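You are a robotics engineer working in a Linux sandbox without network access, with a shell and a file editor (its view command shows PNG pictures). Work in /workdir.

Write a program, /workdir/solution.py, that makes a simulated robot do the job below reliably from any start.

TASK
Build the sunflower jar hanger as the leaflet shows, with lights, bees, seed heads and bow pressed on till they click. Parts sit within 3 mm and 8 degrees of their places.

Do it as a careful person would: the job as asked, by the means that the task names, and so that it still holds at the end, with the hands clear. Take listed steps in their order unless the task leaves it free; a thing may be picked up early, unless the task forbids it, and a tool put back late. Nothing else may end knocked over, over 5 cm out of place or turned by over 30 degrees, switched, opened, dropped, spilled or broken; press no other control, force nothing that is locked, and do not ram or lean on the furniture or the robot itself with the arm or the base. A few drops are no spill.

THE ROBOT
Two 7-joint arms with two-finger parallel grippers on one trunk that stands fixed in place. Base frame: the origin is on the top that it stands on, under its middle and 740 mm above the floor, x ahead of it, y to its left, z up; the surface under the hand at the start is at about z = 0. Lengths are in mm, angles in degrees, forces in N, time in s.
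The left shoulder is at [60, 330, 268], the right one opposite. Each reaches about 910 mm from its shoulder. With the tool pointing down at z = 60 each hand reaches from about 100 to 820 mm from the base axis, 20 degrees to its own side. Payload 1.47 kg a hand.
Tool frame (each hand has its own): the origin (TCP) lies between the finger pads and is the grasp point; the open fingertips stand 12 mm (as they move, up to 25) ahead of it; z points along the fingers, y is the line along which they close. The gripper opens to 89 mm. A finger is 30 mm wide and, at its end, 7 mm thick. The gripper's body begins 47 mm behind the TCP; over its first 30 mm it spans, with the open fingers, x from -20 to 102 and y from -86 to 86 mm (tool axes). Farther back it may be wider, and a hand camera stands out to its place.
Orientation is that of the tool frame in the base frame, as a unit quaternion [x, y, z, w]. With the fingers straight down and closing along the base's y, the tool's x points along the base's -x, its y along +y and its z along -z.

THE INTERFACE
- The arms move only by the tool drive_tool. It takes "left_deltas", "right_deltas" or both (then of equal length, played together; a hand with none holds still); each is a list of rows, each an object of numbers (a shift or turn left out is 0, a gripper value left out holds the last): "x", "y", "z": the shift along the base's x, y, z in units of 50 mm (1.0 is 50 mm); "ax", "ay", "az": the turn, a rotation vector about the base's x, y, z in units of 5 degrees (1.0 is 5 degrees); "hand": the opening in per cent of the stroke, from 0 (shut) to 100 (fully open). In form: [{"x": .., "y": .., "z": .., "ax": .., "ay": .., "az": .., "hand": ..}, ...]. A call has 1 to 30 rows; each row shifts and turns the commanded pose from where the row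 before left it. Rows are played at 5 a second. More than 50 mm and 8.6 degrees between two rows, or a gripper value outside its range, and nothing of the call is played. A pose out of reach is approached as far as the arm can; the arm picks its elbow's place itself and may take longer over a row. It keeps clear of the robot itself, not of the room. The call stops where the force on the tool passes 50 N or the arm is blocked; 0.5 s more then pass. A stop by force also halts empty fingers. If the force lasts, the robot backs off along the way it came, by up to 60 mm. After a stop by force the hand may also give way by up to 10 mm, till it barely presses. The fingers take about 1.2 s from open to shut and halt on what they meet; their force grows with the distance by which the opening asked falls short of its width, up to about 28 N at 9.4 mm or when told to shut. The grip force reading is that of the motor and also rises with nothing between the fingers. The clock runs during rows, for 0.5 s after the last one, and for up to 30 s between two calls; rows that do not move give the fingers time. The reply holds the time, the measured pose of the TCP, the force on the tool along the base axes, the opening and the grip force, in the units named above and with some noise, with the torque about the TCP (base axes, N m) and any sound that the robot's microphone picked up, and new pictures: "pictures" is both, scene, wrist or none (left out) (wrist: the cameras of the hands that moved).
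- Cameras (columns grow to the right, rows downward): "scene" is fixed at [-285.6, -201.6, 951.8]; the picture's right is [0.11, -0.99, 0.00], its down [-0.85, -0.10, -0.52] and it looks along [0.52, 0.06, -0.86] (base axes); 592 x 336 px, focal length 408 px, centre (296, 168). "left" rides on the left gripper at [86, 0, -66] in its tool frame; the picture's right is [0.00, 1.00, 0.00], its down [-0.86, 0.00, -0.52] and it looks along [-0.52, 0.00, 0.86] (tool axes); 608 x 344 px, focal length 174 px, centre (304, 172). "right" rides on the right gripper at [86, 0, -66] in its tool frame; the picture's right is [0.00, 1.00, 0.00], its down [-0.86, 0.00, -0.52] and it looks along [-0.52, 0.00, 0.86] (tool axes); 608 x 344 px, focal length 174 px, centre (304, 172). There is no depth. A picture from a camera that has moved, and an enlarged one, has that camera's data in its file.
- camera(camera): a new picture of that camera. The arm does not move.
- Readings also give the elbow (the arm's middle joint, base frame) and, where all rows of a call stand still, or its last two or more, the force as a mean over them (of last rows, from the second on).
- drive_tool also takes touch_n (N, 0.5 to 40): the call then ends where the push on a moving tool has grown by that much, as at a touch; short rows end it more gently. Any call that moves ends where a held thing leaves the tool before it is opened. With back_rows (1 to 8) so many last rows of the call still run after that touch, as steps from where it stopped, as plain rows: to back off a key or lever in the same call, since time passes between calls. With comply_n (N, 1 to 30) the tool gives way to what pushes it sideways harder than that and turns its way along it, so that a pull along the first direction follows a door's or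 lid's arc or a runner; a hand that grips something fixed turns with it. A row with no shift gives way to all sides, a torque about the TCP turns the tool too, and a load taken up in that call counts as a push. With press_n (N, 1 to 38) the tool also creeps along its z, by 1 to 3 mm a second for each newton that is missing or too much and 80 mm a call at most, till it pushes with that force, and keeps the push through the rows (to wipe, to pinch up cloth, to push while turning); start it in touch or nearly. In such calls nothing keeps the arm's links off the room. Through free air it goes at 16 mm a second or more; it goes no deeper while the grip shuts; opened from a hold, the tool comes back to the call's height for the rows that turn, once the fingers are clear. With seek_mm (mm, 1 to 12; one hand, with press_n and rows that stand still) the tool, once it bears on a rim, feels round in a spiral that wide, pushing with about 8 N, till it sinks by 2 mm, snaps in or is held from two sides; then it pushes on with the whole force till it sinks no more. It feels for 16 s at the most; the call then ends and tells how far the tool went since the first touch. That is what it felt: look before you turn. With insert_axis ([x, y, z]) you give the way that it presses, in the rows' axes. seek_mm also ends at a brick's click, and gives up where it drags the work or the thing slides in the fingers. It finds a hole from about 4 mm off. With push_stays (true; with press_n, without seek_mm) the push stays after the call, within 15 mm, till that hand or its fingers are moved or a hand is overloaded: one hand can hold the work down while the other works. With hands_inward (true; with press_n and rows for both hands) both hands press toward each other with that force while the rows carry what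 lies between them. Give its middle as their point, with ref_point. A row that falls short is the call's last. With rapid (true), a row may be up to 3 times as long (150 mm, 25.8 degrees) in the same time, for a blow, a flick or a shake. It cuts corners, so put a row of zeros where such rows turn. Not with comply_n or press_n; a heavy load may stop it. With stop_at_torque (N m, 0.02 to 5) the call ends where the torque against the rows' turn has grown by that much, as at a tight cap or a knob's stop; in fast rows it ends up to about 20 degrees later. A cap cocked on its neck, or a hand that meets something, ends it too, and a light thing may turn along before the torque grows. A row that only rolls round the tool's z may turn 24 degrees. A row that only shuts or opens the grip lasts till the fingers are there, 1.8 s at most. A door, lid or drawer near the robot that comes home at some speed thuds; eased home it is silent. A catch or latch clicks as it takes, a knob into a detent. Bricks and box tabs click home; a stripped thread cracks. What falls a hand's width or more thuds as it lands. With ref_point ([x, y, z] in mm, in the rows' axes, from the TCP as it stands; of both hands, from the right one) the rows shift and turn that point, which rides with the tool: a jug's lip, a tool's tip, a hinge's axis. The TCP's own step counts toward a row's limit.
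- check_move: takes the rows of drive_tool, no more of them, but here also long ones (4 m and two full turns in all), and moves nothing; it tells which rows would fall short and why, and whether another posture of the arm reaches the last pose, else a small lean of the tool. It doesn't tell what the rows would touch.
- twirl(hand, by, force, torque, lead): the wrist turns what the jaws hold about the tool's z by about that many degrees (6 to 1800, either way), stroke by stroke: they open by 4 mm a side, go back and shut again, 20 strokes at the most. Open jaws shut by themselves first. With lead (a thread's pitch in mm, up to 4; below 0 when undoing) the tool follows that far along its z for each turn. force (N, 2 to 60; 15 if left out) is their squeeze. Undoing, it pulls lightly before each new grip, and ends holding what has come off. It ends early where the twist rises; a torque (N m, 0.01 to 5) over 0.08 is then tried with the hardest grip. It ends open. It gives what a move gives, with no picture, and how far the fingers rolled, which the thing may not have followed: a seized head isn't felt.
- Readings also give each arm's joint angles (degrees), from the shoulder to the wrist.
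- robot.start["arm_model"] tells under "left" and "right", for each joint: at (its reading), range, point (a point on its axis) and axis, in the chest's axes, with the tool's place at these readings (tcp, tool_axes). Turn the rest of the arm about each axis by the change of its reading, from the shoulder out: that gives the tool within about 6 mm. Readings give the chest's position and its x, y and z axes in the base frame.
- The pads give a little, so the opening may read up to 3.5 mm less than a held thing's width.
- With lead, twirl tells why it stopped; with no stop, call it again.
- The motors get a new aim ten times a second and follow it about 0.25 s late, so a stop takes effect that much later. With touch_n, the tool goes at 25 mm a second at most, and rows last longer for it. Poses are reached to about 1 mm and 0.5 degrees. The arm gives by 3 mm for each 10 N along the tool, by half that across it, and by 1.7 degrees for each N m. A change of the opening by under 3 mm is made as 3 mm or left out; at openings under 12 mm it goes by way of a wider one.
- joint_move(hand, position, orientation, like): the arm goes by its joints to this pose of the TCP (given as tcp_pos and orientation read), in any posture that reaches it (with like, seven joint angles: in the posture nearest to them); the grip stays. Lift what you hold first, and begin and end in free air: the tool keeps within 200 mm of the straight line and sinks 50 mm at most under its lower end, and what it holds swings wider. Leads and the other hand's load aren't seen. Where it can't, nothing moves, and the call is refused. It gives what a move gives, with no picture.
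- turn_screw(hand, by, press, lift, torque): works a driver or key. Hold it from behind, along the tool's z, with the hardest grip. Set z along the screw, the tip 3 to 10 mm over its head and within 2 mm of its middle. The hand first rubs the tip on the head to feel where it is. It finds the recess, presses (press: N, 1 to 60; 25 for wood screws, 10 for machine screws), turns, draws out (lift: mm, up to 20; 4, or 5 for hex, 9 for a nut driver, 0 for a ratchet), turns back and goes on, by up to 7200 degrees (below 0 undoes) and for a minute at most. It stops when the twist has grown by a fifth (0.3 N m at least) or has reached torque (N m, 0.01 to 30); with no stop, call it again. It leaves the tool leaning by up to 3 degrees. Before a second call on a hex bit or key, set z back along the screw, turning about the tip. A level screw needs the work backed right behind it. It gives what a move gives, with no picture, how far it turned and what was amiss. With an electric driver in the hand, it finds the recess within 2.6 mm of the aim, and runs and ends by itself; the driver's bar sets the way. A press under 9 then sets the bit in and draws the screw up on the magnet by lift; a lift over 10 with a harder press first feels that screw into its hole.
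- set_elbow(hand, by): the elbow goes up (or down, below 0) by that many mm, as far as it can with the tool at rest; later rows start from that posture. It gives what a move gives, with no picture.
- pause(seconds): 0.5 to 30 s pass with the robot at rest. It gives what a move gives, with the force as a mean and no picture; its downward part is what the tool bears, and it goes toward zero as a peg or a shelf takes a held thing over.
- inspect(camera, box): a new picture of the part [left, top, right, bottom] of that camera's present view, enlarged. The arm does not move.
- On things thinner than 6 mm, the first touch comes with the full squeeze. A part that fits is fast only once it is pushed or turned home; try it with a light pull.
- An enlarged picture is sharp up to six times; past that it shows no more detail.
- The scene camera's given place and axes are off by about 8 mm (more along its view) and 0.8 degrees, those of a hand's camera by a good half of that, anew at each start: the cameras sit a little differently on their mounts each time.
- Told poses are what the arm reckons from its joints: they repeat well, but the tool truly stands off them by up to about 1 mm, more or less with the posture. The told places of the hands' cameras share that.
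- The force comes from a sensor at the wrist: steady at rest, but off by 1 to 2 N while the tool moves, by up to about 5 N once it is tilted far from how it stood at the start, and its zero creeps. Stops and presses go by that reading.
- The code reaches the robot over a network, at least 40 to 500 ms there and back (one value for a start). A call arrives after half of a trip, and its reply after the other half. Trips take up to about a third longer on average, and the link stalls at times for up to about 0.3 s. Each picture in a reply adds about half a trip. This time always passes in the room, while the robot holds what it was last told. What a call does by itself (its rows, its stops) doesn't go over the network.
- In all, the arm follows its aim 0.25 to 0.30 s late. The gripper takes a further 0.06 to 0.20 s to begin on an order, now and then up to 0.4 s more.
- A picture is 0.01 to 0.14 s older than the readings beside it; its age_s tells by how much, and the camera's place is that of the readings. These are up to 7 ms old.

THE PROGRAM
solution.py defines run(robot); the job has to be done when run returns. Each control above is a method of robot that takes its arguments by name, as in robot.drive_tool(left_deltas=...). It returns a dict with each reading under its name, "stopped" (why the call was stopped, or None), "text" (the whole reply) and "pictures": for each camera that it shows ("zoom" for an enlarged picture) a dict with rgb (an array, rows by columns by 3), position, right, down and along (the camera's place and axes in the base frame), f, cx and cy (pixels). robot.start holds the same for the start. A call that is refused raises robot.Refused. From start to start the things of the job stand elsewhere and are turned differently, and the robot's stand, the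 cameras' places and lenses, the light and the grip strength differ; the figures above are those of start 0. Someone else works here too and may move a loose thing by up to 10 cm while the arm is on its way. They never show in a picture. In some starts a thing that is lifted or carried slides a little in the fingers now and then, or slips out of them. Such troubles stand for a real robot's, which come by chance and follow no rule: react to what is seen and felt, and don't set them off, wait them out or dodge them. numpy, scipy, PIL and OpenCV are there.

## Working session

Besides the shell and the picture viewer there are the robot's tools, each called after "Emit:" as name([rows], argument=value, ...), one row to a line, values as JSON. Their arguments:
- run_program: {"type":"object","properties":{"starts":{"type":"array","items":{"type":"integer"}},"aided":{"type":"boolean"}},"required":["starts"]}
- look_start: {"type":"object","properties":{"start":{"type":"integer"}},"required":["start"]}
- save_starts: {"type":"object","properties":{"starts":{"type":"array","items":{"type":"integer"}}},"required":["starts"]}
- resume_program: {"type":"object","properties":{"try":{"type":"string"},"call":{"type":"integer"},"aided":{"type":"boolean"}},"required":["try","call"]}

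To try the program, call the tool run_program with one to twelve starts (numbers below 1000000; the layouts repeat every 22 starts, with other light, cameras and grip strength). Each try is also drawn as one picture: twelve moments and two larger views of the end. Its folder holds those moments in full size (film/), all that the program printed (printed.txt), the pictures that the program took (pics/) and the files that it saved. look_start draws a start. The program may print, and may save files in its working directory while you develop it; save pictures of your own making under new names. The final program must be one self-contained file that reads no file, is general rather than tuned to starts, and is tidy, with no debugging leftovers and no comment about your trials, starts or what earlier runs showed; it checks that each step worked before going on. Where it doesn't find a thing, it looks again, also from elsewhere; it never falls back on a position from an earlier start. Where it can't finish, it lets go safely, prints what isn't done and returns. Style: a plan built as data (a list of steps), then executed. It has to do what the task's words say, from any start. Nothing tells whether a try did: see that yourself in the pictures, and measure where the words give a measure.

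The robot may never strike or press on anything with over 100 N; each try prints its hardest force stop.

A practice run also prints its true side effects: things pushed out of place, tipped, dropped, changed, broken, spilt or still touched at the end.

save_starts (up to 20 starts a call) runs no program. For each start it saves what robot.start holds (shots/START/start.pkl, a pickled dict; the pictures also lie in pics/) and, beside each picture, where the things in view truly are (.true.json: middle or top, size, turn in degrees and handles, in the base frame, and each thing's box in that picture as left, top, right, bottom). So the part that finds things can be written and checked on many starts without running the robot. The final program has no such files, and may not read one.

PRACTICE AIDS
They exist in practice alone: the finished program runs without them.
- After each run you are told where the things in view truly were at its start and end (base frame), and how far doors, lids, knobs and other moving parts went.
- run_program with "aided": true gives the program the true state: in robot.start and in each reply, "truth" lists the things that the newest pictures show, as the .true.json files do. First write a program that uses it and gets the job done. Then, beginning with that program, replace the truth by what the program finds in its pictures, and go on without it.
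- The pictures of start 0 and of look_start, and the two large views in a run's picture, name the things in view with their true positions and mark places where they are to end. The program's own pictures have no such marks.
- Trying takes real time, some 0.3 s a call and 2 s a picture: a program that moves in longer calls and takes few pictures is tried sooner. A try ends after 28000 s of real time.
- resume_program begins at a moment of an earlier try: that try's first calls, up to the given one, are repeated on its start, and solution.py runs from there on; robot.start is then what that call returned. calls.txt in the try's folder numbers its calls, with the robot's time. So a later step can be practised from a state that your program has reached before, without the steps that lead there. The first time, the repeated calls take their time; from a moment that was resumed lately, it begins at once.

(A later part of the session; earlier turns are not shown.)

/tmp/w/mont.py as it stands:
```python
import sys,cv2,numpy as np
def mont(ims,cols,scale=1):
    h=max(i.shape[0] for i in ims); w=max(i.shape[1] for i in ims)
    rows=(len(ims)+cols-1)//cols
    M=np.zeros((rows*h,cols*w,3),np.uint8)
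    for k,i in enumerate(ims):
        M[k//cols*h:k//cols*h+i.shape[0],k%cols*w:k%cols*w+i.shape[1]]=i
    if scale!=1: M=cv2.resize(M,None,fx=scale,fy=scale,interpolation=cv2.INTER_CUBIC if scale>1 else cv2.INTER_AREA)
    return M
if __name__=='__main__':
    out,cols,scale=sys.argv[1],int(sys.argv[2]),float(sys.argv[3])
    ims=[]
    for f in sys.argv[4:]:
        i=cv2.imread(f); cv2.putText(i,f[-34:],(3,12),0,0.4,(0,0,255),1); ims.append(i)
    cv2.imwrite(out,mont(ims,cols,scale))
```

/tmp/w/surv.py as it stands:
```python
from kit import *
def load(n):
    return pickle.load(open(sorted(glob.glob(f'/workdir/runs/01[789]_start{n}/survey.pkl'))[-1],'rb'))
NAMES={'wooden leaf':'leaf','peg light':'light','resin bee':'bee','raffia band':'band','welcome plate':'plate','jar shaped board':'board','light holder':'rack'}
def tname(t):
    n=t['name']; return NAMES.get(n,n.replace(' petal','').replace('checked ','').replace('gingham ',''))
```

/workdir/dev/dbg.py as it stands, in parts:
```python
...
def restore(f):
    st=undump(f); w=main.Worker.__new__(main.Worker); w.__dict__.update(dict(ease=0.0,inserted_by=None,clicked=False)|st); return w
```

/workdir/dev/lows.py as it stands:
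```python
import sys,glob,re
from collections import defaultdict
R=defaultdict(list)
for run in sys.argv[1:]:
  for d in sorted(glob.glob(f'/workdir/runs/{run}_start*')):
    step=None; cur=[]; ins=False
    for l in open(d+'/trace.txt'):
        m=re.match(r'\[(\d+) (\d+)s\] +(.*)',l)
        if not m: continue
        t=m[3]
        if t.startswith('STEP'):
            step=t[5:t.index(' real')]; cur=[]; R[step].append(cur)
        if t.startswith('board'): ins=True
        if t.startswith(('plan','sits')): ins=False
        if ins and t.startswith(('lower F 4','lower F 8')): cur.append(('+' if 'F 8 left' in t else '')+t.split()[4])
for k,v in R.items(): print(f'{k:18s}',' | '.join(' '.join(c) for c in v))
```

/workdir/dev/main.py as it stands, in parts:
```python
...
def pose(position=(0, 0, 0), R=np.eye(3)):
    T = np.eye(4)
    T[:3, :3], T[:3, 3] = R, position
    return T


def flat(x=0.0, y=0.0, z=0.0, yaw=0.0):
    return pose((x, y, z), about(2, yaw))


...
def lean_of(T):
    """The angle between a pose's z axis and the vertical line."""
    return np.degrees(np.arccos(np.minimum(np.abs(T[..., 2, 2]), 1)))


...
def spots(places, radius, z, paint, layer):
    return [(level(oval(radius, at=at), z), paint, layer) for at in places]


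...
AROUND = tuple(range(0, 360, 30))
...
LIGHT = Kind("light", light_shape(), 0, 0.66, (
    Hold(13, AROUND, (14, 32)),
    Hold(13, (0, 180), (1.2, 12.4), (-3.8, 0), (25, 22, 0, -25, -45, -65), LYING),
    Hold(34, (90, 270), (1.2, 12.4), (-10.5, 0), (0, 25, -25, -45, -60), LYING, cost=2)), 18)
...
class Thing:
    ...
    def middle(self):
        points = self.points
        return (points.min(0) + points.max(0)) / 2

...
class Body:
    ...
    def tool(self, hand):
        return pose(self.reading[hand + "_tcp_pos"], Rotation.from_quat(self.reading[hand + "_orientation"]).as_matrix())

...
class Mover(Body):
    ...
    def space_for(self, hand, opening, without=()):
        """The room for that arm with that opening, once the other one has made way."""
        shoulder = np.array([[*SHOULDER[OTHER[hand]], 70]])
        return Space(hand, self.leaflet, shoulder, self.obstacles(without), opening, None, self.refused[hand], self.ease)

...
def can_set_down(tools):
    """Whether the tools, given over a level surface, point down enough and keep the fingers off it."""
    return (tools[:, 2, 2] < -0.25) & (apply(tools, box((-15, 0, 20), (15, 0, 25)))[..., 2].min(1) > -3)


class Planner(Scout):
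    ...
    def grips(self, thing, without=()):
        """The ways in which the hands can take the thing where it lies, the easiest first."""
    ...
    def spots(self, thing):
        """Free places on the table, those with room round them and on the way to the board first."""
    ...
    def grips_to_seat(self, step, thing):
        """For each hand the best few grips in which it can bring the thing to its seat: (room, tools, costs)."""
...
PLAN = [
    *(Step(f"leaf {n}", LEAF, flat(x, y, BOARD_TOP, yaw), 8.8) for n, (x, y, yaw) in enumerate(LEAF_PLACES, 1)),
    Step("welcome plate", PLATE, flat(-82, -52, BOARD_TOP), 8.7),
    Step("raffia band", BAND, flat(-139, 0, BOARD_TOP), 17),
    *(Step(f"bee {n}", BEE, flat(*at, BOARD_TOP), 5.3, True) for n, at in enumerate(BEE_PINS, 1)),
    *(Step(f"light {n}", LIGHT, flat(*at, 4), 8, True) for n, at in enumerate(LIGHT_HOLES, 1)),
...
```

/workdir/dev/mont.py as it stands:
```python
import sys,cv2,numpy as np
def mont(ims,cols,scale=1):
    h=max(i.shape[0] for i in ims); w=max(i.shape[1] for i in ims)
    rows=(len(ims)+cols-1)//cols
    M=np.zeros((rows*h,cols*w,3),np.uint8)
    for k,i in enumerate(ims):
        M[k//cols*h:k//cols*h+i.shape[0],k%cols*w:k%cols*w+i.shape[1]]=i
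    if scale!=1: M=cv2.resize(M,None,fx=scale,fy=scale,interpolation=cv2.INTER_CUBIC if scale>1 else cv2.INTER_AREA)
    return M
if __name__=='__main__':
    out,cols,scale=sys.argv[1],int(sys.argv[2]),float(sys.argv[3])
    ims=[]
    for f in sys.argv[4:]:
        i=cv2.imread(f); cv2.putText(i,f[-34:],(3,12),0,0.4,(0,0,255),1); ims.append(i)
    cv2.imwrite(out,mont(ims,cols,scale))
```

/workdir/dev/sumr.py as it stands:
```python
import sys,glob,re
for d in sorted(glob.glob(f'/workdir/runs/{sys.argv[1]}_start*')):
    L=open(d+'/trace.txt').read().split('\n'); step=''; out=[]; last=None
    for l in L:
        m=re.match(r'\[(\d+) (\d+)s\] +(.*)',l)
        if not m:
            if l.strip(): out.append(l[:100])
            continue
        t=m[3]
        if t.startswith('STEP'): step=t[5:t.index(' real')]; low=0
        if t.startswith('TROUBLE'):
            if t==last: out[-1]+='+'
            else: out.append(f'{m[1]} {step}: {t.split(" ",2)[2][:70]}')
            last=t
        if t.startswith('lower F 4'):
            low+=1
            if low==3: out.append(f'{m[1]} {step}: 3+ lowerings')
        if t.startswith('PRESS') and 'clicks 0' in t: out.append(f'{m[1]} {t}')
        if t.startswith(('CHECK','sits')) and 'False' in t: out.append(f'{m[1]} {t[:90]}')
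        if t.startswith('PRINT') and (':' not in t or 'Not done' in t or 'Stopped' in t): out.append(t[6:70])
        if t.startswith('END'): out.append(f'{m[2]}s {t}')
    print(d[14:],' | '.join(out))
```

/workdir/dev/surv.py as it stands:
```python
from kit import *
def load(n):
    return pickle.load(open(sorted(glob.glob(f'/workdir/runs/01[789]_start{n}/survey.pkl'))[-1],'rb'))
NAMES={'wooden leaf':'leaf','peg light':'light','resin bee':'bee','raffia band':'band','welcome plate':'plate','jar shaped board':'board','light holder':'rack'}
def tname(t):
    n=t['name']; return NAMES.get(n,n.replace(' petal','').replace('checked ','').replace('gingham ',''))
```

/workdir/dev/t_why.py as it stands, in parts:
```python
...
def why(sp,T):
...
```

```bash
cd /workdir/dev; python3 - <<'E'
from t_why import *
from dbg import restore
for f,name in (('026_start1/st/0739_state.pkl','light 5'),('026_start4/st/0577_state.pkl','light 3')):
    w=restore('/workdir/runs/'+f); step=[s for s in PLAN if s.name==name][0]; w.ease=0
    print(name,'seen',w.seen.sum(),'of',(w.doubt>0).sum(),'doubt>1',(w.doubt>1).sum(),[(t.kind.name,t.middle[:2].round().tolist()) for t in w.things])
    for t in [t for t in w.things if t.kind is LIGHT]:
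        ways=w.grips(t); print(t.middle.round(),len(ways),[(x.hand[0],round(x.hold.width),round(lean_of(t.pose@x.tool)),round(x.cost,1),bool(can_set_down(x.tool[None])[0]),round(lean_of(x.tool))) for x in ways if can_set_down(x.tool[None])[0]])
        sp=w.spots(t); print(len(sp),[s[0][:2].round().tolist() for s in sp][:30])
        print('onward',[(s.hand,c.round(1)) for s,tl,c in w.grips_to_seat(step,t)])
E
```

```text
light 5 seen 948 of 932 doubt>1 0 [('large orange ring', [189.0, -546.0]), ('small orange ring', [326.0, -694.0]), ('red seed head', [296.0, -510.0]), ('rack', [382.0, 159.0]), ('large yellow ring', [469.0, -546.0]), ('small yellow ring', [677.0, -507.0]), ('brown seed head', [423.0, -444.0]), ('bow', [255.0, 155.0]), ('light', [524.0, 231.0])]
[524. 231.   6.] 19 []
30 [[508.0, 210.0], [514.0, 150.0], [490.0, 87.0], [550.0, 93.0], [571.0, 186.0], [502.0, 269.0], [565.0, 246.0], [607.0, 129.0], [192.0, 57.0], [559.0, 305.0], [466.0, 326.0], [284.0, 37.0], [404.0, 350.0], [523.0, 362.0], [260.0, 275.0], [129.0, 81.0], [344.0, 344.0], [90.0, -134.0], [123.0, 141.0], [583.0, 368.0], [284.0, 338.0], [225.0, 332.0], [63.0, 135.0], [174.0, 237.0], [34.0, -169.0], [168.0, -5.0], [410.0, -11.0], [347.0, 13.0], [63.0, -468.0], [457.0, -187.0]]
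onward [('left', array([1.1, 1.1, 1.1, 1.1])), ('right', array([3.8, 3.8, 3.8, 3.8]))]
light 3 seen 959 of 929 doubt>1 0 [('large orange ring', [433.0, -529.0]), ('large yellow ring', [833.0, -354.0]), ('small orange ring', [664.0, -440.0]), ('small yellow ring', [683.0, -328.0]), ('red seed head', [486.0, -643.0]), ('brown seed head', [479.0, -402.0]), ('rack', [158.0, 101.0]), ('bow', [223.0, 266.0]), ('light', [353.0, 33.0]), ('light', [310.0, 73.0])]
[353.  33.   6.] 26 [('l', 13, 25, np.float64(4.0), True, 64), ('r', 13, 25, np.float64(4.1), True, 64)]
30 [[147.0, -46.0], [338.0, 186.0], [125.0, -110.0], [146.0, -174.0], [230.0, -301.0], [167.0, -237.0], [273.0, -344.0], [381.0, 229.0], [315.0, -386.0], [83.0, -152.0], [275.0, 165.0], [230.0, -386.0], [570.0, -345.0], [272.0, -429.0], [360.0, 292.0], [315.0, -471.0], [187.0, -428.0], [380.0, 16.0], [230.0, -471.0], [-45.0, -152.0], [272.0, -514.0], [804.0, -155.0], [357.0, -429.0], [275.0, 377.0], [-87.0, -109.0], [318.0, 335.0], [825.0, -219.0], [569.0, -515.0], [-86.0, 103.0], [212.0, 399.0]]
onward [('left', array([2., 2., 2., 2.])), ('right', array([0.2, 0.2, 0.2, 0.2]))]
[310.  73.   6.] 28 []
30 [[296.0, 144.0], [147.0, -46.0], [338.0, 186.0], [125.0, -110.0], [146.0, -174.0], [167.0, -237.0], [230.0, -301.0], [381.0, 229.0], [273.0, -344.0], [83.0, -152.0], [315.0, -386.0], [360.0, 292.0], [230.0, -386.0], [272.0, -429.0], [570.0, -345.0], [187.0, -428.0], [315.0, -471.0], [-45.0, -152.0], [230.0, -471.0], [275.0, 377.0], [-87.0, -109.0], [318.0, 335.0], [272.0, -514.0], [357.0, -429.0], [295.0, 59.0], [212.0, 399.0], [-86.0, 103.0], [232.0, 165.0], [804.0, -155.0], [825.0, -219.0]]
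onward [('left', array([2., 2., 2., 2.])), ('right', array([0.2, 0.2, 0.2, 0.2]))]
```

```bash
cd /workdir/dev; python3 - <<'E'
from t_why import *
from dbg import restore
w=restore('/workdir/runs/026_start4/st/0577_state.pkl'); step=[s for s in PLAN if s.name=='light 3'][0]; w.ease=0
t=[t for t in w.things if t.kind is LIGHT][0]
ways=[x for x in w.grips(t) if can_set_down(x.tool[None])[0]]
print('clutter',len(w.clutter),np.unique((w.clutter[:,:2]/50).round()*50,axis=0).tolist(), {h:len(v) for h,v in w.refused.items()})
for x in ways:
    sp=w.space_for(x.hand,25,(t,))
    for spot,c in w.spots(t)[:6]:
        poses=np.array([flat(*spot,y) for y in AROUND]); print(x.hand,spot.round(),why(sp,poses@x.tool))
E
```

```text
clutter 635 [[-350.0, 0.0], [-350.0, 50.0], [-300.0, 0.0], [-300.0, 50.0], [-300.0, 100.0], [-250.0, 50.0], [-250.0, 100.0], [-250.0, 150.0], [-200.0, 100.0], [-200.0, 150.0], [-200.0, 200.0], [-150.0, 200.0], [-150.0, 250.0], [-100.0, -0.0], [-100.0, 200.0], [-100.0, 250.0], [-50.0, -0.0], [-50.0, 300.0], [50.0, 400.0], [50.0, 450.0], [100.0, 400.0], [100.0, 450.0], [100.0, 500.0], [150.0, 450.0], [150.0, 500.0], [300.0, -200.0], [300.0, -150.0]] {'left': 1, 'right': 2}
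left [147. -46.   0.] [y-30 t64 hand tab-48 arm rob-37] [y-150 t64 hand tab-48 arm rob-3]
left [338. 186.   0.] [y-150 t64 hand tab-48 arm rob-44] [y120 t64 hand tab-48 arm rob-30]
left [ 125. -110.    0.] [y-150 t64 hand tab-48 arm rob0] [y60 t64 hand tab-48 arm rob-44]
left [ 146. -174.    0.] [y-150 t64 hand tab-48 arm rob-36] [y180 t64 hand tab-48 arm rob-19]
left [ 230. -301.    0.] [y150 t64 hand tab-48 arm rob-30] [y60 t64 hand tab-48 arm th-26]
left [ 167. -237.    0.] [y180 t64 hand tab-48 arm rob4] [y150 t64 hand tab-48 arm rob-25]
right [147. -46.   0.] [y-60 t64 hand tab-48 arm own18] [y30 t64 hand tab-48 arm rob-27]
right [338. 186.   0.] [y-150 t64 hand tab-48 arm rob7] [y180 t64 hand tab-48 arm th21]
right [ 125. -110.    0.] [y-150 t64 hand tab-48 arm th21] [y180 t64 hand tab-48 arm rob-28]
right [ 146. -174.    0.] [y60 t64 hand tab-48 arm th21] [y-30 t64 hand tab-48 arm rob-34]
right [ 230. -301.    0.] [y-30 t64 hand tab-48 arm th21] [y60 t64 hand tab-48 arm th21]
right [ 167. -237.    0.] [y-60 t64 hand tab-48 arm th21] [y60 t64 hand tab-48 arm th21]
```

```bash
cd /workdir/runs; sed -n '/STEP bee 3/,$p' 026_start10/trace.txt | sed -E 's/ cpu[0-9]+//; s/, /,/g; s/\.0\b//g' | cut -c1-200 | head -22; sed -n '/STEP bee 1/,/STEP bee 2/p' 026_start10/trace.txt | sed -E 's/ cpu[0-9]+//; s/, /,/g; s/\.0\b//g' | cut -c1-220 | head -12
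```

```text
[445 513s] STEP bee 3 real 510
[445 513s]  plan bee 3 bee@[677.6,71.3,7.4] y-141.4 l0 left c12.4 tilt14 open 43 -> [461,-5]
[452 523s]   stock [678,71] 71 found ['bee@[677.8,71.3,7.3] y-142.3 l0 T[677,72,7] y37 tilt0 z[0,15]'] unk 0 known 14
[458 533s]   picked w 31.9
[464 538s]   stock [461,-5] 120 found [] unk 0 known 13
[466 544s]   lower F 2 left -0.1 off [0.6,-0.2] F [0.1,0.6,0.5]
[469 548s]  plan bee 3 bee@[460.5,-5.3,7.4] y-150 l0 left c4.8 tilt27 open 31 
[475 555s]   stock [461,-5] 71 found [] unk 33 known 13
[475 555s] PRINT bee 3: the bee isn't where it was
[475 555s] TROUBLE Trouble the bee isn't where it was
[490 560s]   stock [461,-5] 444 found ['rack[383,160]','bow[279,225]','light[451,160]','bee[461,-6]','light[200,57]','light[453,314]'] unk 8 known 14
[490 560s]  plan bee 3 bee@[460.7,-5.5,7.4] y-150 l0 left c5.3 tilt27 open 31 
[496 573s]   stock [461,-6] 71 found ['bee@[460.3,-5.7,7.3] y-150.4 l0 T[461,-5,7] y30 tilt0 z[0,15]'] unk 0 known 14
[502 583s]   picked w 18.8
[508 591s]   held q0.82 n 1 moved [0.3,0.5,-0.1,0.4,0.2,-0.2] w 18.8 bee@[193.1,-345.1,36.9] y-94.5 l0.6 T[193,-345,37] y86 tilt0 z[29,44]
[509 591s]   board q1.01 n 1 moved [0.4,-0.1,-0] [0,0,-0.06]
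[512 597s]   lower F 4 left 17.3 off [0.7,0.8] F [0.1,0.1,0]
[517 600s]   held q0.83 n 1 moved [-0.1,-0,0.1,0.1,0,0.1] w 18.8 bee@[193.1,-345.1,36.9] y-94.6 l0.6 T[193,-345,37] y86 tilt0 z[29,44]
[518 600s]   board q0.99 n 1 moved [-0,0,0] [0,-0.01,-0.03]
[521 606s]   lower F 4 left 17.3 off [0.7,0.7] F [0.2,0.2,0]
[526 609s]   held q0.83 n 1 moved [-0.1,0,-0.1,-0.1,-0,-0] w 18.8 bee@[193.1,-345.1,36.9] y-94.5 l0.5 T[193,-345,37] y86 tilt0 z[29,44]
[527 609s]   board q1.00 n 1 moved [0,-0,-0] [-0,-0,0.02]
[309 349s] STEP bee 1 real 354
[309 349s]  plan bee 1 bee@[607.8,85.1,7.3] y-137.2 l0 left c1.3 tilt0 open 31 
[316 359s]   stock [608,85] 71 found ['bee@[607.8,85.4,7.3] y-137.7 l0 T[608,86,7] y42 tilt0 z[0,15]'] unk 0 known 15
[322 368s] PRINT bee 1: the fingers didn't close on the bee
[322 368s] TROUBLE Trouble the fingers didn't close on the bee
[323 370s]  plan bee 1 bee@[607.8,85.4,7.3] y-137.7 l0 left c1 tilt0 open 31 
[328 373s]   stock [608,85] 71 found [] unk 0 known 14
[328 373s] PRINT bee 1: the bee isn't where it was
[328 373s] TROUBLE Trouble the bee isn't where it was
[343 383s]   stock [72,64] 444 found ['rack[383,159]','bow[279,224]','bee[214,174]','light[450,160]','light[214,292]','light[388,324]','light[199,57]'] unk 188 known 15
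[343 383s]  plan bee 1 bee@[452.1,-1.9,7.3] y-104.2 l0 left c1.8 tilt0 open 31 
[349 397s]   stock [452,-2] 71 found ['bee@[451.9,-1.2,7.3] y-105 l0 T[453,-1,7] y76 tilt0 z[0,15]'] unk 0 known 15
```

```bash
cd /workdir/runs; f() { sed -E 's/ cpu[0-9]+//; s/, /,/g; s/\.0\b//g' | cut -c1-200; }; sed -n '/STEP welcome/,/STEP raffia/p' 026_start18/trace.txt | f | head -12; echo; sed -n '/STEP bow/,$p' 026_start2/trace.txt | grep -v PRINT | f | head -40; python3 ../dev/sumr.py 026 | grep start20 | sed -E 's/rel \[[^]]*\][^|]*//g' | cut -c300-1500
```

```text
[230 280s] STEP welcome plate real 310
[230 280s]  plan welcome plate light@[221.1,519.8,15.2] y-47.3 l89 left c8.4 tilt25 open 25 -> [123,597]
[239 295s]   stock [221,520] 61.55 found ['plate@[210.9,508.2,4.5] y-104.4 l0 T[211,507,5] y-15 tilt0 z[0,9]','light@[220.9,521.4,15.2] y-47 l89 T[222,519,15] y46 tilt89 z[7,23]'] unk 6 known 18
[245 306s]   picked w 12.5
[249 311s]   stock [123,597] 120 found [] unk 0 known 17
[251 316s]   lower F 2 left 8.1 off [0.5,-0.9] F [-0.2,1.1,-1.7]
[252 317s]   lower F 4 left 8.1 off [0.5,-0.8] F [0,1.3,-2]
[252 317s] PRINT welcome plate: the light can't be set down
[252 317s] TROUBLE Trouble the light can't be set down
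[256 321s] PRINT welcome plate: the light is no longer in the fingers
[256 321s] TROUBLE Dropped the light is no longer in the fingers
[273 329s]   stock [123,597] 444 found ['rack[384,562]','band[316,431]','plate[212,508]','bow[400,763]','bee[441,672]','bee[442,573]','light[436,483]','light[249,630]','light[117,611]'] unk 0 known 18

[1198 1476s] STEP bow real 1536
[1198 1476s]  plan bow bow@[471.6,183.7,8.2] y109.9 l0 right c1.6 tilt0 open 32 
[1204 1484s]   stock [472,184] 94.24754769409166 found ['bow@[471.4,183.5,8.2] y109.9 l0 '] unk 0 known 2
[1210 1494s]   picked w 12.5
[1215 1503s] TROUBLE Dropped the bow is no longer in the fingers
[1232 1511s]   stock [363,-67] 444 found ['rack@[382.6,158.6,8] y0 l0 ','bow@[376.5,-66.9,31.3] y-88.7 l0 '] unk 4 known 2
[1232 1511s]  plan bow bow@[376.5,-66.9,31.3] y-88.7 l0 right c0.8 tilt0 open 32 
[1238 1523s]   stock [376,-67] 94.24754769409166 found [] unk 113 known 1
[1238 1523s] TROUBLE Trouble the bow isn't where it was
[1254 1529s]   stock [363,-67] 444 found ['rack@[382.5,158.9,8] y0 l0 ','bow@[376.5,-66.7,31.3] y-88.7 l0 '] unk 9 known 2
[1254 1529s]  plan bow bow@[376.5,-66.7,31.3] y-88.7 l0 right c1.2 tilt0 open 32 
[1260 1541s]   stock [376,-67] 94.24754769409166 found [] unk 119 known 1
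[1260 1541s] TROUBLE Trouble the bow isn't where it was
[1276 1548s]   stock [363,-67] 444 found ['rack@[382.5,159.3,8] y-0 l0 ','bow@[376.4,-66.3,31.3] y-88.7 l0 '] unk 9 known 2
[1276 1548s]  plan bow bow@[376.4,-66.3,31.3] y-88.7 l0 right c1.7 tilt0 open 32 
[1282 1561s]   stock [376,-66] 94.24754769409166 found [] unk 120 known 1
[1282 1561s] TROUBLE Trouble the bow isn't where it was
[1297 1568s]   stock [363,-67] 444 found ['rack@[382.4,158.9,8] y0 l0 ','bow@[376.5,-66.7,31.3] y-88.6 l0 '] unk 9 known 2
[1297 1568s]  plan bow bow@[376.5,-66.7,31.3] y-88.6 l0 right c0.9 tilt0 open 32 
[1303 1579s]   stock [376,-67] 94.24754769409166 found [] unk 151 known 1
[1303 1579s] TROUBLE Trouble the bow isn't where it was
[1318 1585s]   stock [363,-67] 444 found ['rack@[382.7,159.3,8] y0 l0 ','bow@[376.7,-66.3,31.3] y-88.6 l0 '] unk 6 known 2
[1318 1585s]  plan bow bow@[376.7,-66.3,31.3] y-88.6 l0 right c1 tilt0 open 32 
[1324 1597s]   stock [377,-66] 94.24754769409166 found ['bow@[377.5,-66.4,31.3] y-88.9 l0 '] unk 0 known 2
[1330 1607s]   picked w 21.1
[1335 1612s]   held q0.82 n 13 moved [-4.3,1,-3.2,-12.7,-5.8,-0.9] w 21.1 bow@[383.6,-66.1,50.7] y-88.1 l14.1 
[1336 1612s]   board q0.94 n 1 moved [-0,0.8,0.2] [-0.03,-0,0.05]
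[1336 1612s] TROUBLE Trouble the bow or the board has shifted
[1342 1618s]   held q1.23 n 1 moved [3,1,-2.5,-5.5,0.3,-0.2] w 21.1 bow@[377.6,-65,51.4] y-90 l5.7 
[1343 1618s]   board q0.86 n 1 moved [0.3,-0,-0.3] [0.01,0.01,0.05]
[1346 1624s]   lower F 4 left 4.3 off [0.2,0.1] F [0.3,0.6,-0.1]
[1351 1626s]   held q1.19 n 1 moved [0.3,0.3,-0.7,-0.3,0.2,-0.1] w 21.1 bow@[380.8,-65.7,49.6] y-89.6 l0.3 
[1352 1626s]   board q0.90 n 1 moved [-0.3,0.1,0.4] [0.01,0,-0.05]
[1355 1631s]   lower F 4 left 4.7 off [-0.7,-0] F [0,0.8,0.1]
[1360 1634s]   held q1.20 n 1 moved [0.1,-0.1,-0.1,0,0.1,0.1] w 21.1 bow@[380.7,-66.1,50] y-89.5 l0.2 
[1361 1634s]   board q0.90 n 1 moved [0.1,-0.3,0] [-0,-0.01,-0]
[1364 1639s]   lower F 4 left 4.7 off [0.5,0.4] F [-0.9,0.5,3.6]
[1369 1642s]   held q1.19 n 1 moved [0.2,0.1,0.2,0.2,0.1,-0] w 21.1 bow@[380.9,-65.3,49.8] y-89.6 l0.4 
[1370 1642s]   board q0.94 n 1 moved [-0.2,0.3,-0.2] [0.01,-0,0.05]
[1373 1646s]   lower F 4 left 4.4 off [0.2,0.5] F [-0.1,0.6,0.8]
0 | 727 light 3: 3+ lowerings | 748 sits light 3 False q0.00 | 760 sits light 3 False q0.00 | 779 light 3: the light won't go on | 812 sits light 3 False q0.00 | 824 sits light 3 False q0.00 | 836 sits light 3 False q0.00 | 857 sits light 3 False q0.00 | 869 sits light 3 False q0.00 | 1219 large yellow ring: 3+ lowerings | The jar hanger is built. | 1566s END real 1776
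```

```bash
cd /workdir/runs; awk '$1>=1208 && $1<=1217' 026_start2/log.txt | sed -E "s/'//g; s/, /,/g; s/position.*like/like/" | cut -c1-220; echo; awk '$1>=249 && $1<=256' 026_start18/log.txt | sed -E "s/'//g; s/, /,/g; s/position.*like/like/" | cut -c1-220;  python3 ../dev/mont.py ../v/a.png 4 1 026_start2/ov/1238_stock.jpg 026_start2/ov/1324_stock.jpg 026_start2/ov/1335_held.jpg 026_start2/ov/1360_held.jpg 026_start20/ov/0127_sits.jpg 026_start20/ov/0706_sits.jpg 026_start2/ov/0592_sits.jpg 026_start10/ov/0475_stock.jpg
```

```text
1208 1491.5 drive_tool {right_deltas: (4,{x: 0.003,y: -0.002,z: -0.035,ax: -0.014,ay: -0.01,az: 0.029}),touch_n: 4} [473.1,174.9,31.7] q [43.1,49.9,10.9,76.8,-10.2,54.7,-143.8] F [-0.1,0.0,0.0] w 32.1  
1209 1493.0 drive_tool {right_deltas: (1,{})} [473.1,174.9,32.0] q [43.3,49.6,10.7,77.2,-10.6,54.3,-143.5] F [-0.2,-0.2,0.5] w 12.5  
1210 1494.4 drive_tool {right_deltas: (4,{z: 0.3})} [473.8,174.8,91.3] q [42.4,45.0,12.2,75.2,-9.8,61.2,-144.2] F [-0.3,-0.1,-0.3] w 12.5  
1211 1497.1 joint_move {hand: right,like: [34.8,22.8,12.8,105.9,-4.7,51.9,-52.3]} [439.6,71.7,121.7] q [34.4,22.7,13.2,106.0,-5.0,51.8,-51.9] F [0.0,0.1,0.0] w 12.5  
1212 1499.7 joint_move {hand: right,like: [27.1,0.6,13.3,136.6,0.4,42.5,39.7]} [381.3,-55.8,114.9] q [30.5,0.7,9.9,136.6,0.5,42.4,39.5] F [0.0,0.1,-0.1] w 12.5  
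1213 1502.0 drive_tool {right_deltas: (3,{x: -0.003,y: 0.003,z: -0.278,ax: 0.001,ay: -0.005,az: 0.003}),touch_n: 8} [380.7,-54.7,73.5] q [30.5,6.2,9.9,138.4,-1.1,35.2,40.6] F [0.0,0.1,-0.1] w 13.6  
1214 1503.1 pause {seconds: 0.5}  
1215 None camera {camera: right}  
1216 1505.8 pause {seconds: 2}  
1217 1506.4 drive_tool {right_deltas: (2,{z: 0.159})} [380.8,-54.8,75.6] q [30.5,5.9,9.9,138.4,-1.0,35.5,40.6] F [0.2,0.1,0.2] w 0.0 stopped in row 1 (right hand): the held thing left the tool; the comma 

249 None inspect {camera: left,box: [122,142,479,344]}  
250 315.0 drive_tool {left_deltas: (7,{x: -0.0,y: -0.001,z: -0.177,ax: -0.004,ay: -0.008,az: 0.008}),touch_n: 5} [111.3,616.9,35.9] q [-132.1,43.5,36.4,116.3,3.3,86.3,-151.5] F [-0.3,0.4,1.2] w 0.0 stopped in row 7 (left
251 316.1 drive_tool {left_deltas: (12,{z: -0.022}),touch_n: 2} [111.3,616.9,36.2] q [-132.2,43.3,36.5,116.4,3.3,86.2,-151.5] F [-0.2,1.1,-1.7] w 0.0 stopped in row 2 (left hand): the force on the tool changed by as much
252 317.4 drive_tool {left_deltas: (12,{z: -0.022}),touch_n: 4} [111.3,617.0,36.2] q [-132.1,43.3,36.4,116.4,3.3,86.2,-151.5] F [0.0,1.3,-2.0] w 0.0 stopped in row 3 (left hand): the force on the tool changed by as much 
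253 318.4 drive_tool {left_deltas: (4,{z: 0.28})} [111.4,617.3,64.3] q [-133.3,39.1,38.0,117.2,5.3,89.1,-151.5] F [0.1,1.0,-3.3] w 0.0 stopped in row 3 (left hand): the held thing left the tool; the comman 
254 319.4 joint_move {hand: left,like: [-136.6,37.1,42.0,117.2,5.3,91.9,-149.8]} [110.6,617.9,88.3] q [-134.3,35.7,39.2,117.3,6.9,92.0,-151.6] F [-0.2,0.9,-3.2] w 0.0  
255 320.6 pause {seconds: 0.5}  
256 None camera {camera: left}  
```

View /workdir/v/a.png

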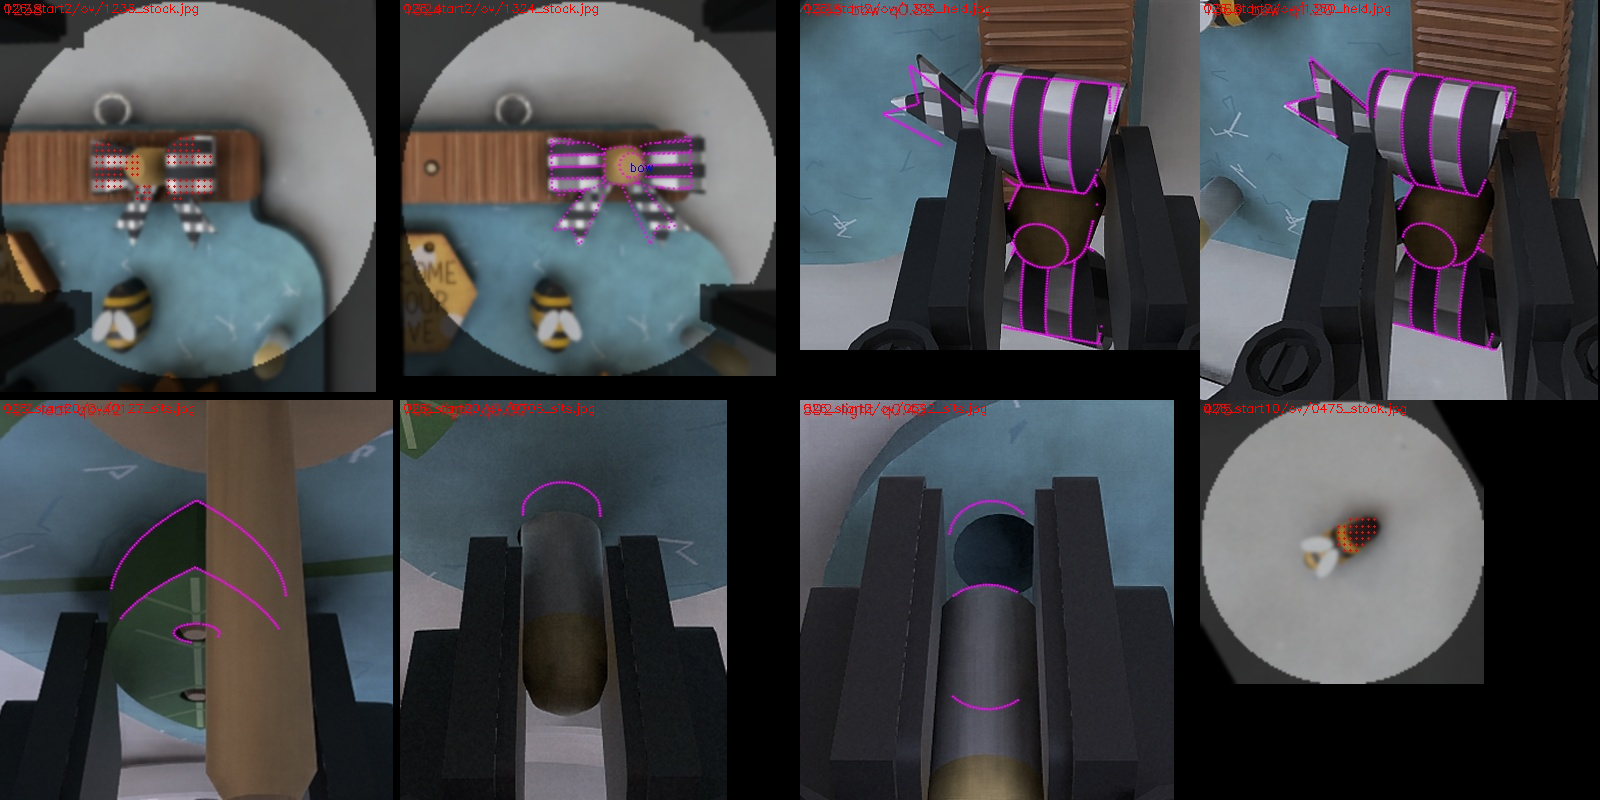

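```bash
cd /workdir/runs; f() { sed -E 's/ cpu[0-9]+//; s/, /,/g; s/\.0\b//g; s/ +/ /g' | cut -c1-150; }; for s in 3 6 11 20; do echo "== $s"; sed -n '/STEP bow/,$p' 026_start$s/trace.txt | grep "held\|lower\|sits\|PRESS\|CHECK" | f; done; echo == 2; sed -n '/STEP bow/,$p' 026_start2/trace.txt | grep "lower" | f | cut -c1-70
```

```text
== 3
[1116 1398s] held q1.29 n 1 moved [0.8,-0.2,0,-0.5,-0.2,-0.6] w 19.1 bow@[307.1,-63.5,49.6] y-43.7 l0.5 
[1120 1404s] lower F 4 left 1.6 off [0.7,0.1] F [0.5,0.3,1.4]
[1123 1404s] sits bow True q1.24 rel [0.4,0.3,1.7,-0.3,0.3,0] bow@[306.9,-64.5,32.7] y-44.2 l0.5 
[1130 1416s] lower F 3 left 1 off [0,0.2] F [0.5,0,0.6]
[1134 1422s] PRESS bow right clicks 1 maxF 18
[1139 1425s] CHECK bow True q1.07 rel [-0.2,0.1,0.7,0,0.3,-0.7] bow@[306.2,-64.3,31.7] y-44.9 l0.3 
== 6
[1193 1444s] held q1.25 n 1 moved [0.8,0.9,-0,-0.4,-0.3,-0.1] w 18.9 bow@[406.9,-84.3,49.4] y-90.4 l0.6 
[1197 1449s] lower F 4 left 1.5 off [0.5,0.1] F [-0.2,0.3,0.4]
[1200 1450s] sits bow True q1.21 rel [-0,0.1,1.6,-0.2,0.1,-0.2] bow@[406.4,-83.3,32.8] y-90.9 l0.3 
[1205 1460s] lower F 3 left 0.9 off [-0.2,-0.5] F [0,0.4,0.7]
[1209 1465s] PRESS bow right clicks 1 maxF 18
[1214 1468s] CHECK bow True q1.04 rel [0.1,0,0.2,-0.3,-0,-0.5] bow@[406.3,-83.3,31.5] y-91.2 l0.2 
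== 11
[1121 1416s] held q1.27 n 1 moved [-0,0.3,0.1,-0.3,-0.4,0.1] w 18.9 bow@[326,-119.2,49.8] y-88.4 l0.5 
[1125 1421s] lower F 4 left 1.5 off [-0,-0.6] F [-0.5,0.1,0.5]
[1128 1422s] sits bow True q1.24 rel [0.2,0.4,1.9,-0,-0,0.2] bow@[325.3,-119.2,32.9] y-88.3 l0 
[1133 1432s] lower F 3 left 0.4 off [0.2,0.2] F [-0.5,0.2,0.9]
[1137 1438s] PRESS bow left clicks 1 maxF 19
[1142 1441s] CHECK bow True q1.07 rel [0.1,-0.1,0.2,-0.2,-0.3,0] bow@[325.4,-119.3,31.3] y-88.5 l0.4 
== 20
[1378 1526s] held q1.01 n 1 moved [-0.6,0.4,0.2,-1,4.2,0.3] w 16.9 bow@[407.7,-221.2,47.9] y173.6 l4.4 
[1382 1531s] lower F 4 left 4.5 off [0.2,-0.1] F [-0.8,2.2,1.6]
[1387 1534s] held q1.02 n 1 moved [0.5,0,-0.2,-0.1,0.1,-0.2] w 16.9 bow@[407.9,-222.4,48.8] y173.8 l0.1 
[1391 1539s] lower F 4 left 1.7 off [0.1,0.5] F [-0.9,1.2,2.1]
[1394 1540s] sits bow True q1.03 rel [-0.2,-0.5,1.7,0,0.1,-0.3] bow@[408.9,-221.3,32.8] y173.2 l0.1 
[1401 1552s] lower F 3 left 1.5 off [0.4,0] F [-0.6,0.4,0.8]
[1405 1558s] PRESS bow left clicks 1 maxF 20
[1410 1560s] CHECK bow True q0.99 rel [0.1,-0,0.3,-0.4,-0.3,-0.6] bow@[408.6,-222,31.6] y172.8 l0.4 
== 2
[1346 1624s] lower F 4 left 4.3 off [0.2,0.1] F [0.3,0.6,-0.1]
[1355 1631s] lower F 4 left 4.7 off [-0.7,-0] F [0,0.8,0.1]
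[1364 1639s] lower F 4 left 4.7 off [0.5,0.4] F [-0.9,0.5,3.6]
[1373 1646s] lower F 4 left 4.4 off [0.2,0.5] F [-0.1,0.6,0.8]
[1382 1654s] lower F 4 left 4.5 off [-0.2,0.2] F [0.3,0.7,0.2]
[1391 1662s] lower F 4 left 4.5 off [0.4,0.2] F [0.2,0.7,0.3]
[1400 1670s] lower F 4 left 5.4 off [-0.7,-0.1] F [0,0.7,0.3]
[1409 1678s] lower F 4 left 4.9 off [-0.1,0.2] F [-0.1,0.6,0.1]
[1412 1683s] lower F 4 left 53 off [383.8,-48.8] F [-0.3,0.3,0.9]
```

```bash
cd /workdir/runs; f() { sed -E 's/ cpu[0-9]+//; s/, /,/g; s/\.0\b//g; s/ +/ /g' | cut -c1-190; }; sed -n '/STEP light 3/,/STEP light 4/p' 026_start20/trace.txt | grep -v "board\|PRINT"| f | head -16; echo == 2; sed -n '/STEP light 3/,/STEP light 4/p' 026_start2/trace.txt | grep -v "board q\|PRINT"| f | sed -n '7,24p'
```

```text
[660 721s] STEP light 3 real 768
[660 721s] plan light 3 light@[474.1,59.7,6.2] y66.9 l89 left c8.8 tilt25 open 25 -> [515,77]
[666 728s] stock [474,60] 61.55 found ['light@[474.1,59,6.2] y67.4 l89 T[474,61,6] y161 tilt89 z[-2,14]'] unk 0 known 10
[672 737s] picked w 12.5
[677 742s] stock [515,77] 120 found [] unk 0 known 9
[679 748s] lower F 2 left -1 off [0.2,-0.8] F [1,3,3.1]
[682 752s] plan light 3 light@[515.3,76.9,17.1] y60 l0 left c3 tilt14 open 25 
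[688 758s] stock [515,77] 61.55 found ['light@[516.1,75,17.1] y0.3 l0 T[515,76,17] y-134 tilt0 z[0,35]'] unk 0 known 10
[694 767s] picked w 12.5
[699 772s] held q0.93 n 1 moved [0.3,0.3,-0.1,-0.1,0.1,0] w 12.5 light@[142.6,-231.2,41.3] y-6.4 l0.1 T[143,-229,41] y159 tilt1 z[24,59]
[703 777s] lower F 4 left 1.1 off [0.2,-0.2] F [-0.1,-0.2,0.1]
[706 778s] sits light 3 False q0.00 rel [0.3,-0.2,1.1,-0,-0.1,-0] light@[141.8,-231.9,22.4] y-6.4 l0.1 T[142,-230,23] y159 tilt1 z[5,40]
[711 781s] held q0.92 n 1 moved [-0.3,-0.5,-0.1,0.1,-0.1,-0] w 12.5 light@[141.3,-231.8,41.2] y-6.4 l0.1 T[142,-230,41] y159 tilt1 z[24,59]
[715 787s] lower F 4 left 1 off [-0,-0.6] F [-0.2,-0.1,0.2]
[718 788s] sits light 3 False q0.00 rel [0,-0.6,1,-0,0,-0] light@[141.4,-232.1,22.3] y-6.4 l0.1 T[142,-230,23] y159 tilt1 z[5,40]
[723 791s] held q0.87 n 1 moved [0.1,0.7,-0.1,-0.2,0,0] w 12.5 light@[141.8,-231.8,41.1] y-6.4 l0.2 T[142,-230,41] y159 tilt1 z[24,59]
== 2
[531 666s] plan light 3 light@[606.7,138.8,17.1] y-90 l0 left c3.2 tilt14 open 25 
[537 671s] stock [607,139] 61.55 found ['light@[607.8,138.5,17.1] y2.6 l0 T[608,139,17] y105 tilt0 z[0,35]'] unk 0 known 8
[543 681s] picked w 12.5
[549 689s] held q0.99 n 1 moved [-0.6,0.2,0.4,-0.8,0.5,-0.2] w 12.5 light@[419.9,-329.5,40.6] y-59.9 l1.1 T[420,-330,42] y133 tilt1 z[24,59]
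[553 694s] lower F 4 left 5 off [-0.1,0.1] F [-0.7,-0.5,0.3]
[558 698s] held q1.02 n 1 moved [0.1,-0.1,0.7,0.1,0.3,0.1] w 12.5 light@[420.1,-330.9,40.7] y-60 l0.2 T[420,-331,42] y133 tilt1 z[25,60]
[562 703s] lower F 4 left 6.3 off [0.8,-0.8] F [-0.5,-0.3,0.9]
[567 706s] held q1.03 n 1 moved [-0.4,-0.1,0.2,0.3,0.3,0.1] w 12.5 light@[420,-330.3,40.6] y-59.9 l0.3 T[420,-331,43] y133 tilt1 z[25,60]
[571 712s] lower F 4 left 6.2 off [0.4,0.2] F [-0.5,-0.3,0.6]
[576 714s] held q1.03 n 1 moved [-0.3,0,0.2,0.1,0.1,0] w 12.5 light@[419.4,-329.9,40.6] y-59.9 l0.4 T[420,-331,43] y133 tilt1 z[26,60]
[580 720s] lower F 4 left 4 off [0.3,-0.1] F [-0.4,-0.6,0.3]
[585 723s] held q1.03 n 1 moved [-0.2,-0.1,0.1,0.1,0,0.1] w 12.5 light@[420.1,-329.9,41.2] y-59.9 l0.2 T[420,-331,44] y133 tilt2 z[26,61]
[589 729s] lower F 4 left -1.5 off [0.1,0.3] F [-0.4,-0.5,0.5]
[592 730s] sits light 3 False q0.43 rel [-0.9,2.1,-1.3,-0,-0.3,-0.1] light@[421.2,-328.3,20] y-60 l0.3 T[421,-329,47] y135 tilt11 z[28,65]
[597 733s] held q0.68 n 13 moved [8,0.5,0.4,-0.5,20.5,-0.3] w 11.6 light@[419.6,-332.5,40.7] y-58.3 l20.7 T[420,-329,68] y135 tilt12 z[49,87]
[598 733s] TROUBLE Trouble the light or the board has shifted
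[605 742s] held q0.67 n 13 moved [-12.2,-0.9,0.3,2,-22.1,-0.1] w 11.6 light@[425.8,-333.7,39.9] y-177.6 l22.3 T[415,-327,67] y15 tilt9 z[48,85]
[606 742s] TROUBLE Trouble the light or the board has shifted
```

```bash
cd /workdir/runs/026_start18; python3 - <<'E'
import json,glob,re
# map pictures to calls
n=0; want={238:0,248:0,249:0,256:0}
for l in open('log.txt'):
    m=re.match(r'(\d+) \S+ (camera|inspect)',l)
    if m:
        n+=1
        if int(m[1]) in want: print(m[1],n)
print(len(glob.glob('pics/*.png')),n, sorted(glob.glob('pics/*.png'))[:6])
E
python3 ../../dev/lows.py 026 | tail -30
```

```text
238 108
248 110
249 111
256 112
199 196 ['pics/000_left.png', 'pics/000_right.png', 'pics/000_scene.png', 'pics/005_right.png', 'pics/006_zoom.png', 'pics/007_zoom.png']
leaf 1             6.8 -0.6 | -0.4 | 6.7 -0.8 | -0.7 | 0.1 | -0.6 | -0.5 | -0.5 | -0.5 | -0.1 | -0.7 | -0.8
leaf 2             5.8 6.9 8.3 5.1 8.6 5.1 8.4 6.6 7.0 8.3 8.3 7.0 8.5 -0.6 | 6.9 -0.7 | 6.7 8.5 8.3 -0.7 | -0.7 |  | -0.1 | 6.8 -0.5 | 0.1 -0.0 8.7 -0.4 8.8 8.3 8.5 -0.6 8.4 7.1 8.3 -0.6 | 0.5 | -0.4 | -0.5 | 
leaf 3             -0.7 | 7.2 -0.2 | -0.6 | -0.7 | -0.5 | -0.4 | -0.4 | -0.1 | -0.5 | -0.0
welcome plate      0.1 | 0.0 | -0.1 | 0.1 | -0.2 | -0.1 | -0.1 | 0.3 | -0.4 | 0.0
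raffia band        0.1 | -0.0 | -0.1 | 0.3 | 0.6 | 0.2 | -0.1 | 8.5 +-0.3 | -0.0 | 0.4
bee 1              1.2 | 1.4 | 4.0 1.1 | 1.0 | 4.7 1.3 | 1.3 | 1.3 | 1.6 | 1.5 | 1.2
bee 2              1.4 | 1.5 | 1.3 | 1.2 | 1.3 | 1.3 | 1.4 | 1.4 | 1.6 | 1.2
bee 3               | 1.2 | 17.3 17.3 17.4 17.3 17.4 17.4 17.5 17.4 18.1 18.1 18.2 18.1 18.1 18.2 18.1 18.2 16.8 17.6 17.6 17.6 17.6 17.6 17.6 17.7 17.3 17.3 17.4 17.3 17.3 17.4 17.4 17.4 17.6 17.6 17.7 17.6 17.6 17.6 17.6 17.6 17.2 17.2 17.2 17.2 17.2 17.2 17.2 17.2 17.8 18.1 18.2 18.2 18.2 18.1 18.2 18.2 17.1 17.1 17.1 17.1 17.1 17.1 17.1 17.1 17.6 17.7 17.7 17.7 17.7 17.7 17.6 17.7 17.8 17.0 15.5 15.0 15.8 15.8 15.7 15.1 | 1.5 |  | 1.6 | 1.2 | 1.1 | 1.7 | 1.4
light 1            1.3 | 1.6 | 1.1 | 1.6 | 1.3 | 1.2 | 1.5
light 2            1.1 | 1.4 | 0.8 | 1.2 | 1.3 | 1.7 | 1.0
light 3            1.5 | 1.4 | 5.0 6.3 6.2 4.0 -1.5 0.6 | 1.1 1.0 8.0 6.3 1.4 1.4 8.2 7.3 1.5 1.0 1.2 7.2 1.5 1.5 8.4 8.2 1.8 | 1.2 |  | 1.6
light 4            1.4 | 1.2 | 1.2 | 1.2 | 1.2 | 6.6 1.3
light 5             | 0.7 | 0.2 | 1.2 | 1.2 | 1.3
large orange ring  -0.3 | -0.2 | 28.4 -0.6 | 28.8 29.0 30.7 -0.4 | -0.5
small orange ring  28.2 28.7 30.4 -0.5 | -0.5 | -0.8 | -0.4 | -0.5
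large yellow ring  -0.4 | -0.7 | 17.5 17.5 -0.4 | -0.6 | -0.6
small yellow ring  18.5 16.7 18.3 -0.6 | 17.4 16.2 18.1 -0.8 | 16.8 -1.0 | 16.6 18.7 17.3 -0.4 | 17.9 16.9 17.6 -0.7
red seed head      5.2 5.5 8.2 2.8 | 1.8 | 1.7 | 5.3 2.2 | 2.0
brown seed head    7.3 6.8 7.2 1.8 | 4.7 1.9 | 1.9 | 5.2 2.4 | 5.1 5.9 7.8 5.0 2.4
bow                1.5 | 4.3 4.7 4.7 4.4 4.5 4.5 5.4 4.9 53.0 | 4.5 1.7 | 1.6 | 1.5
```

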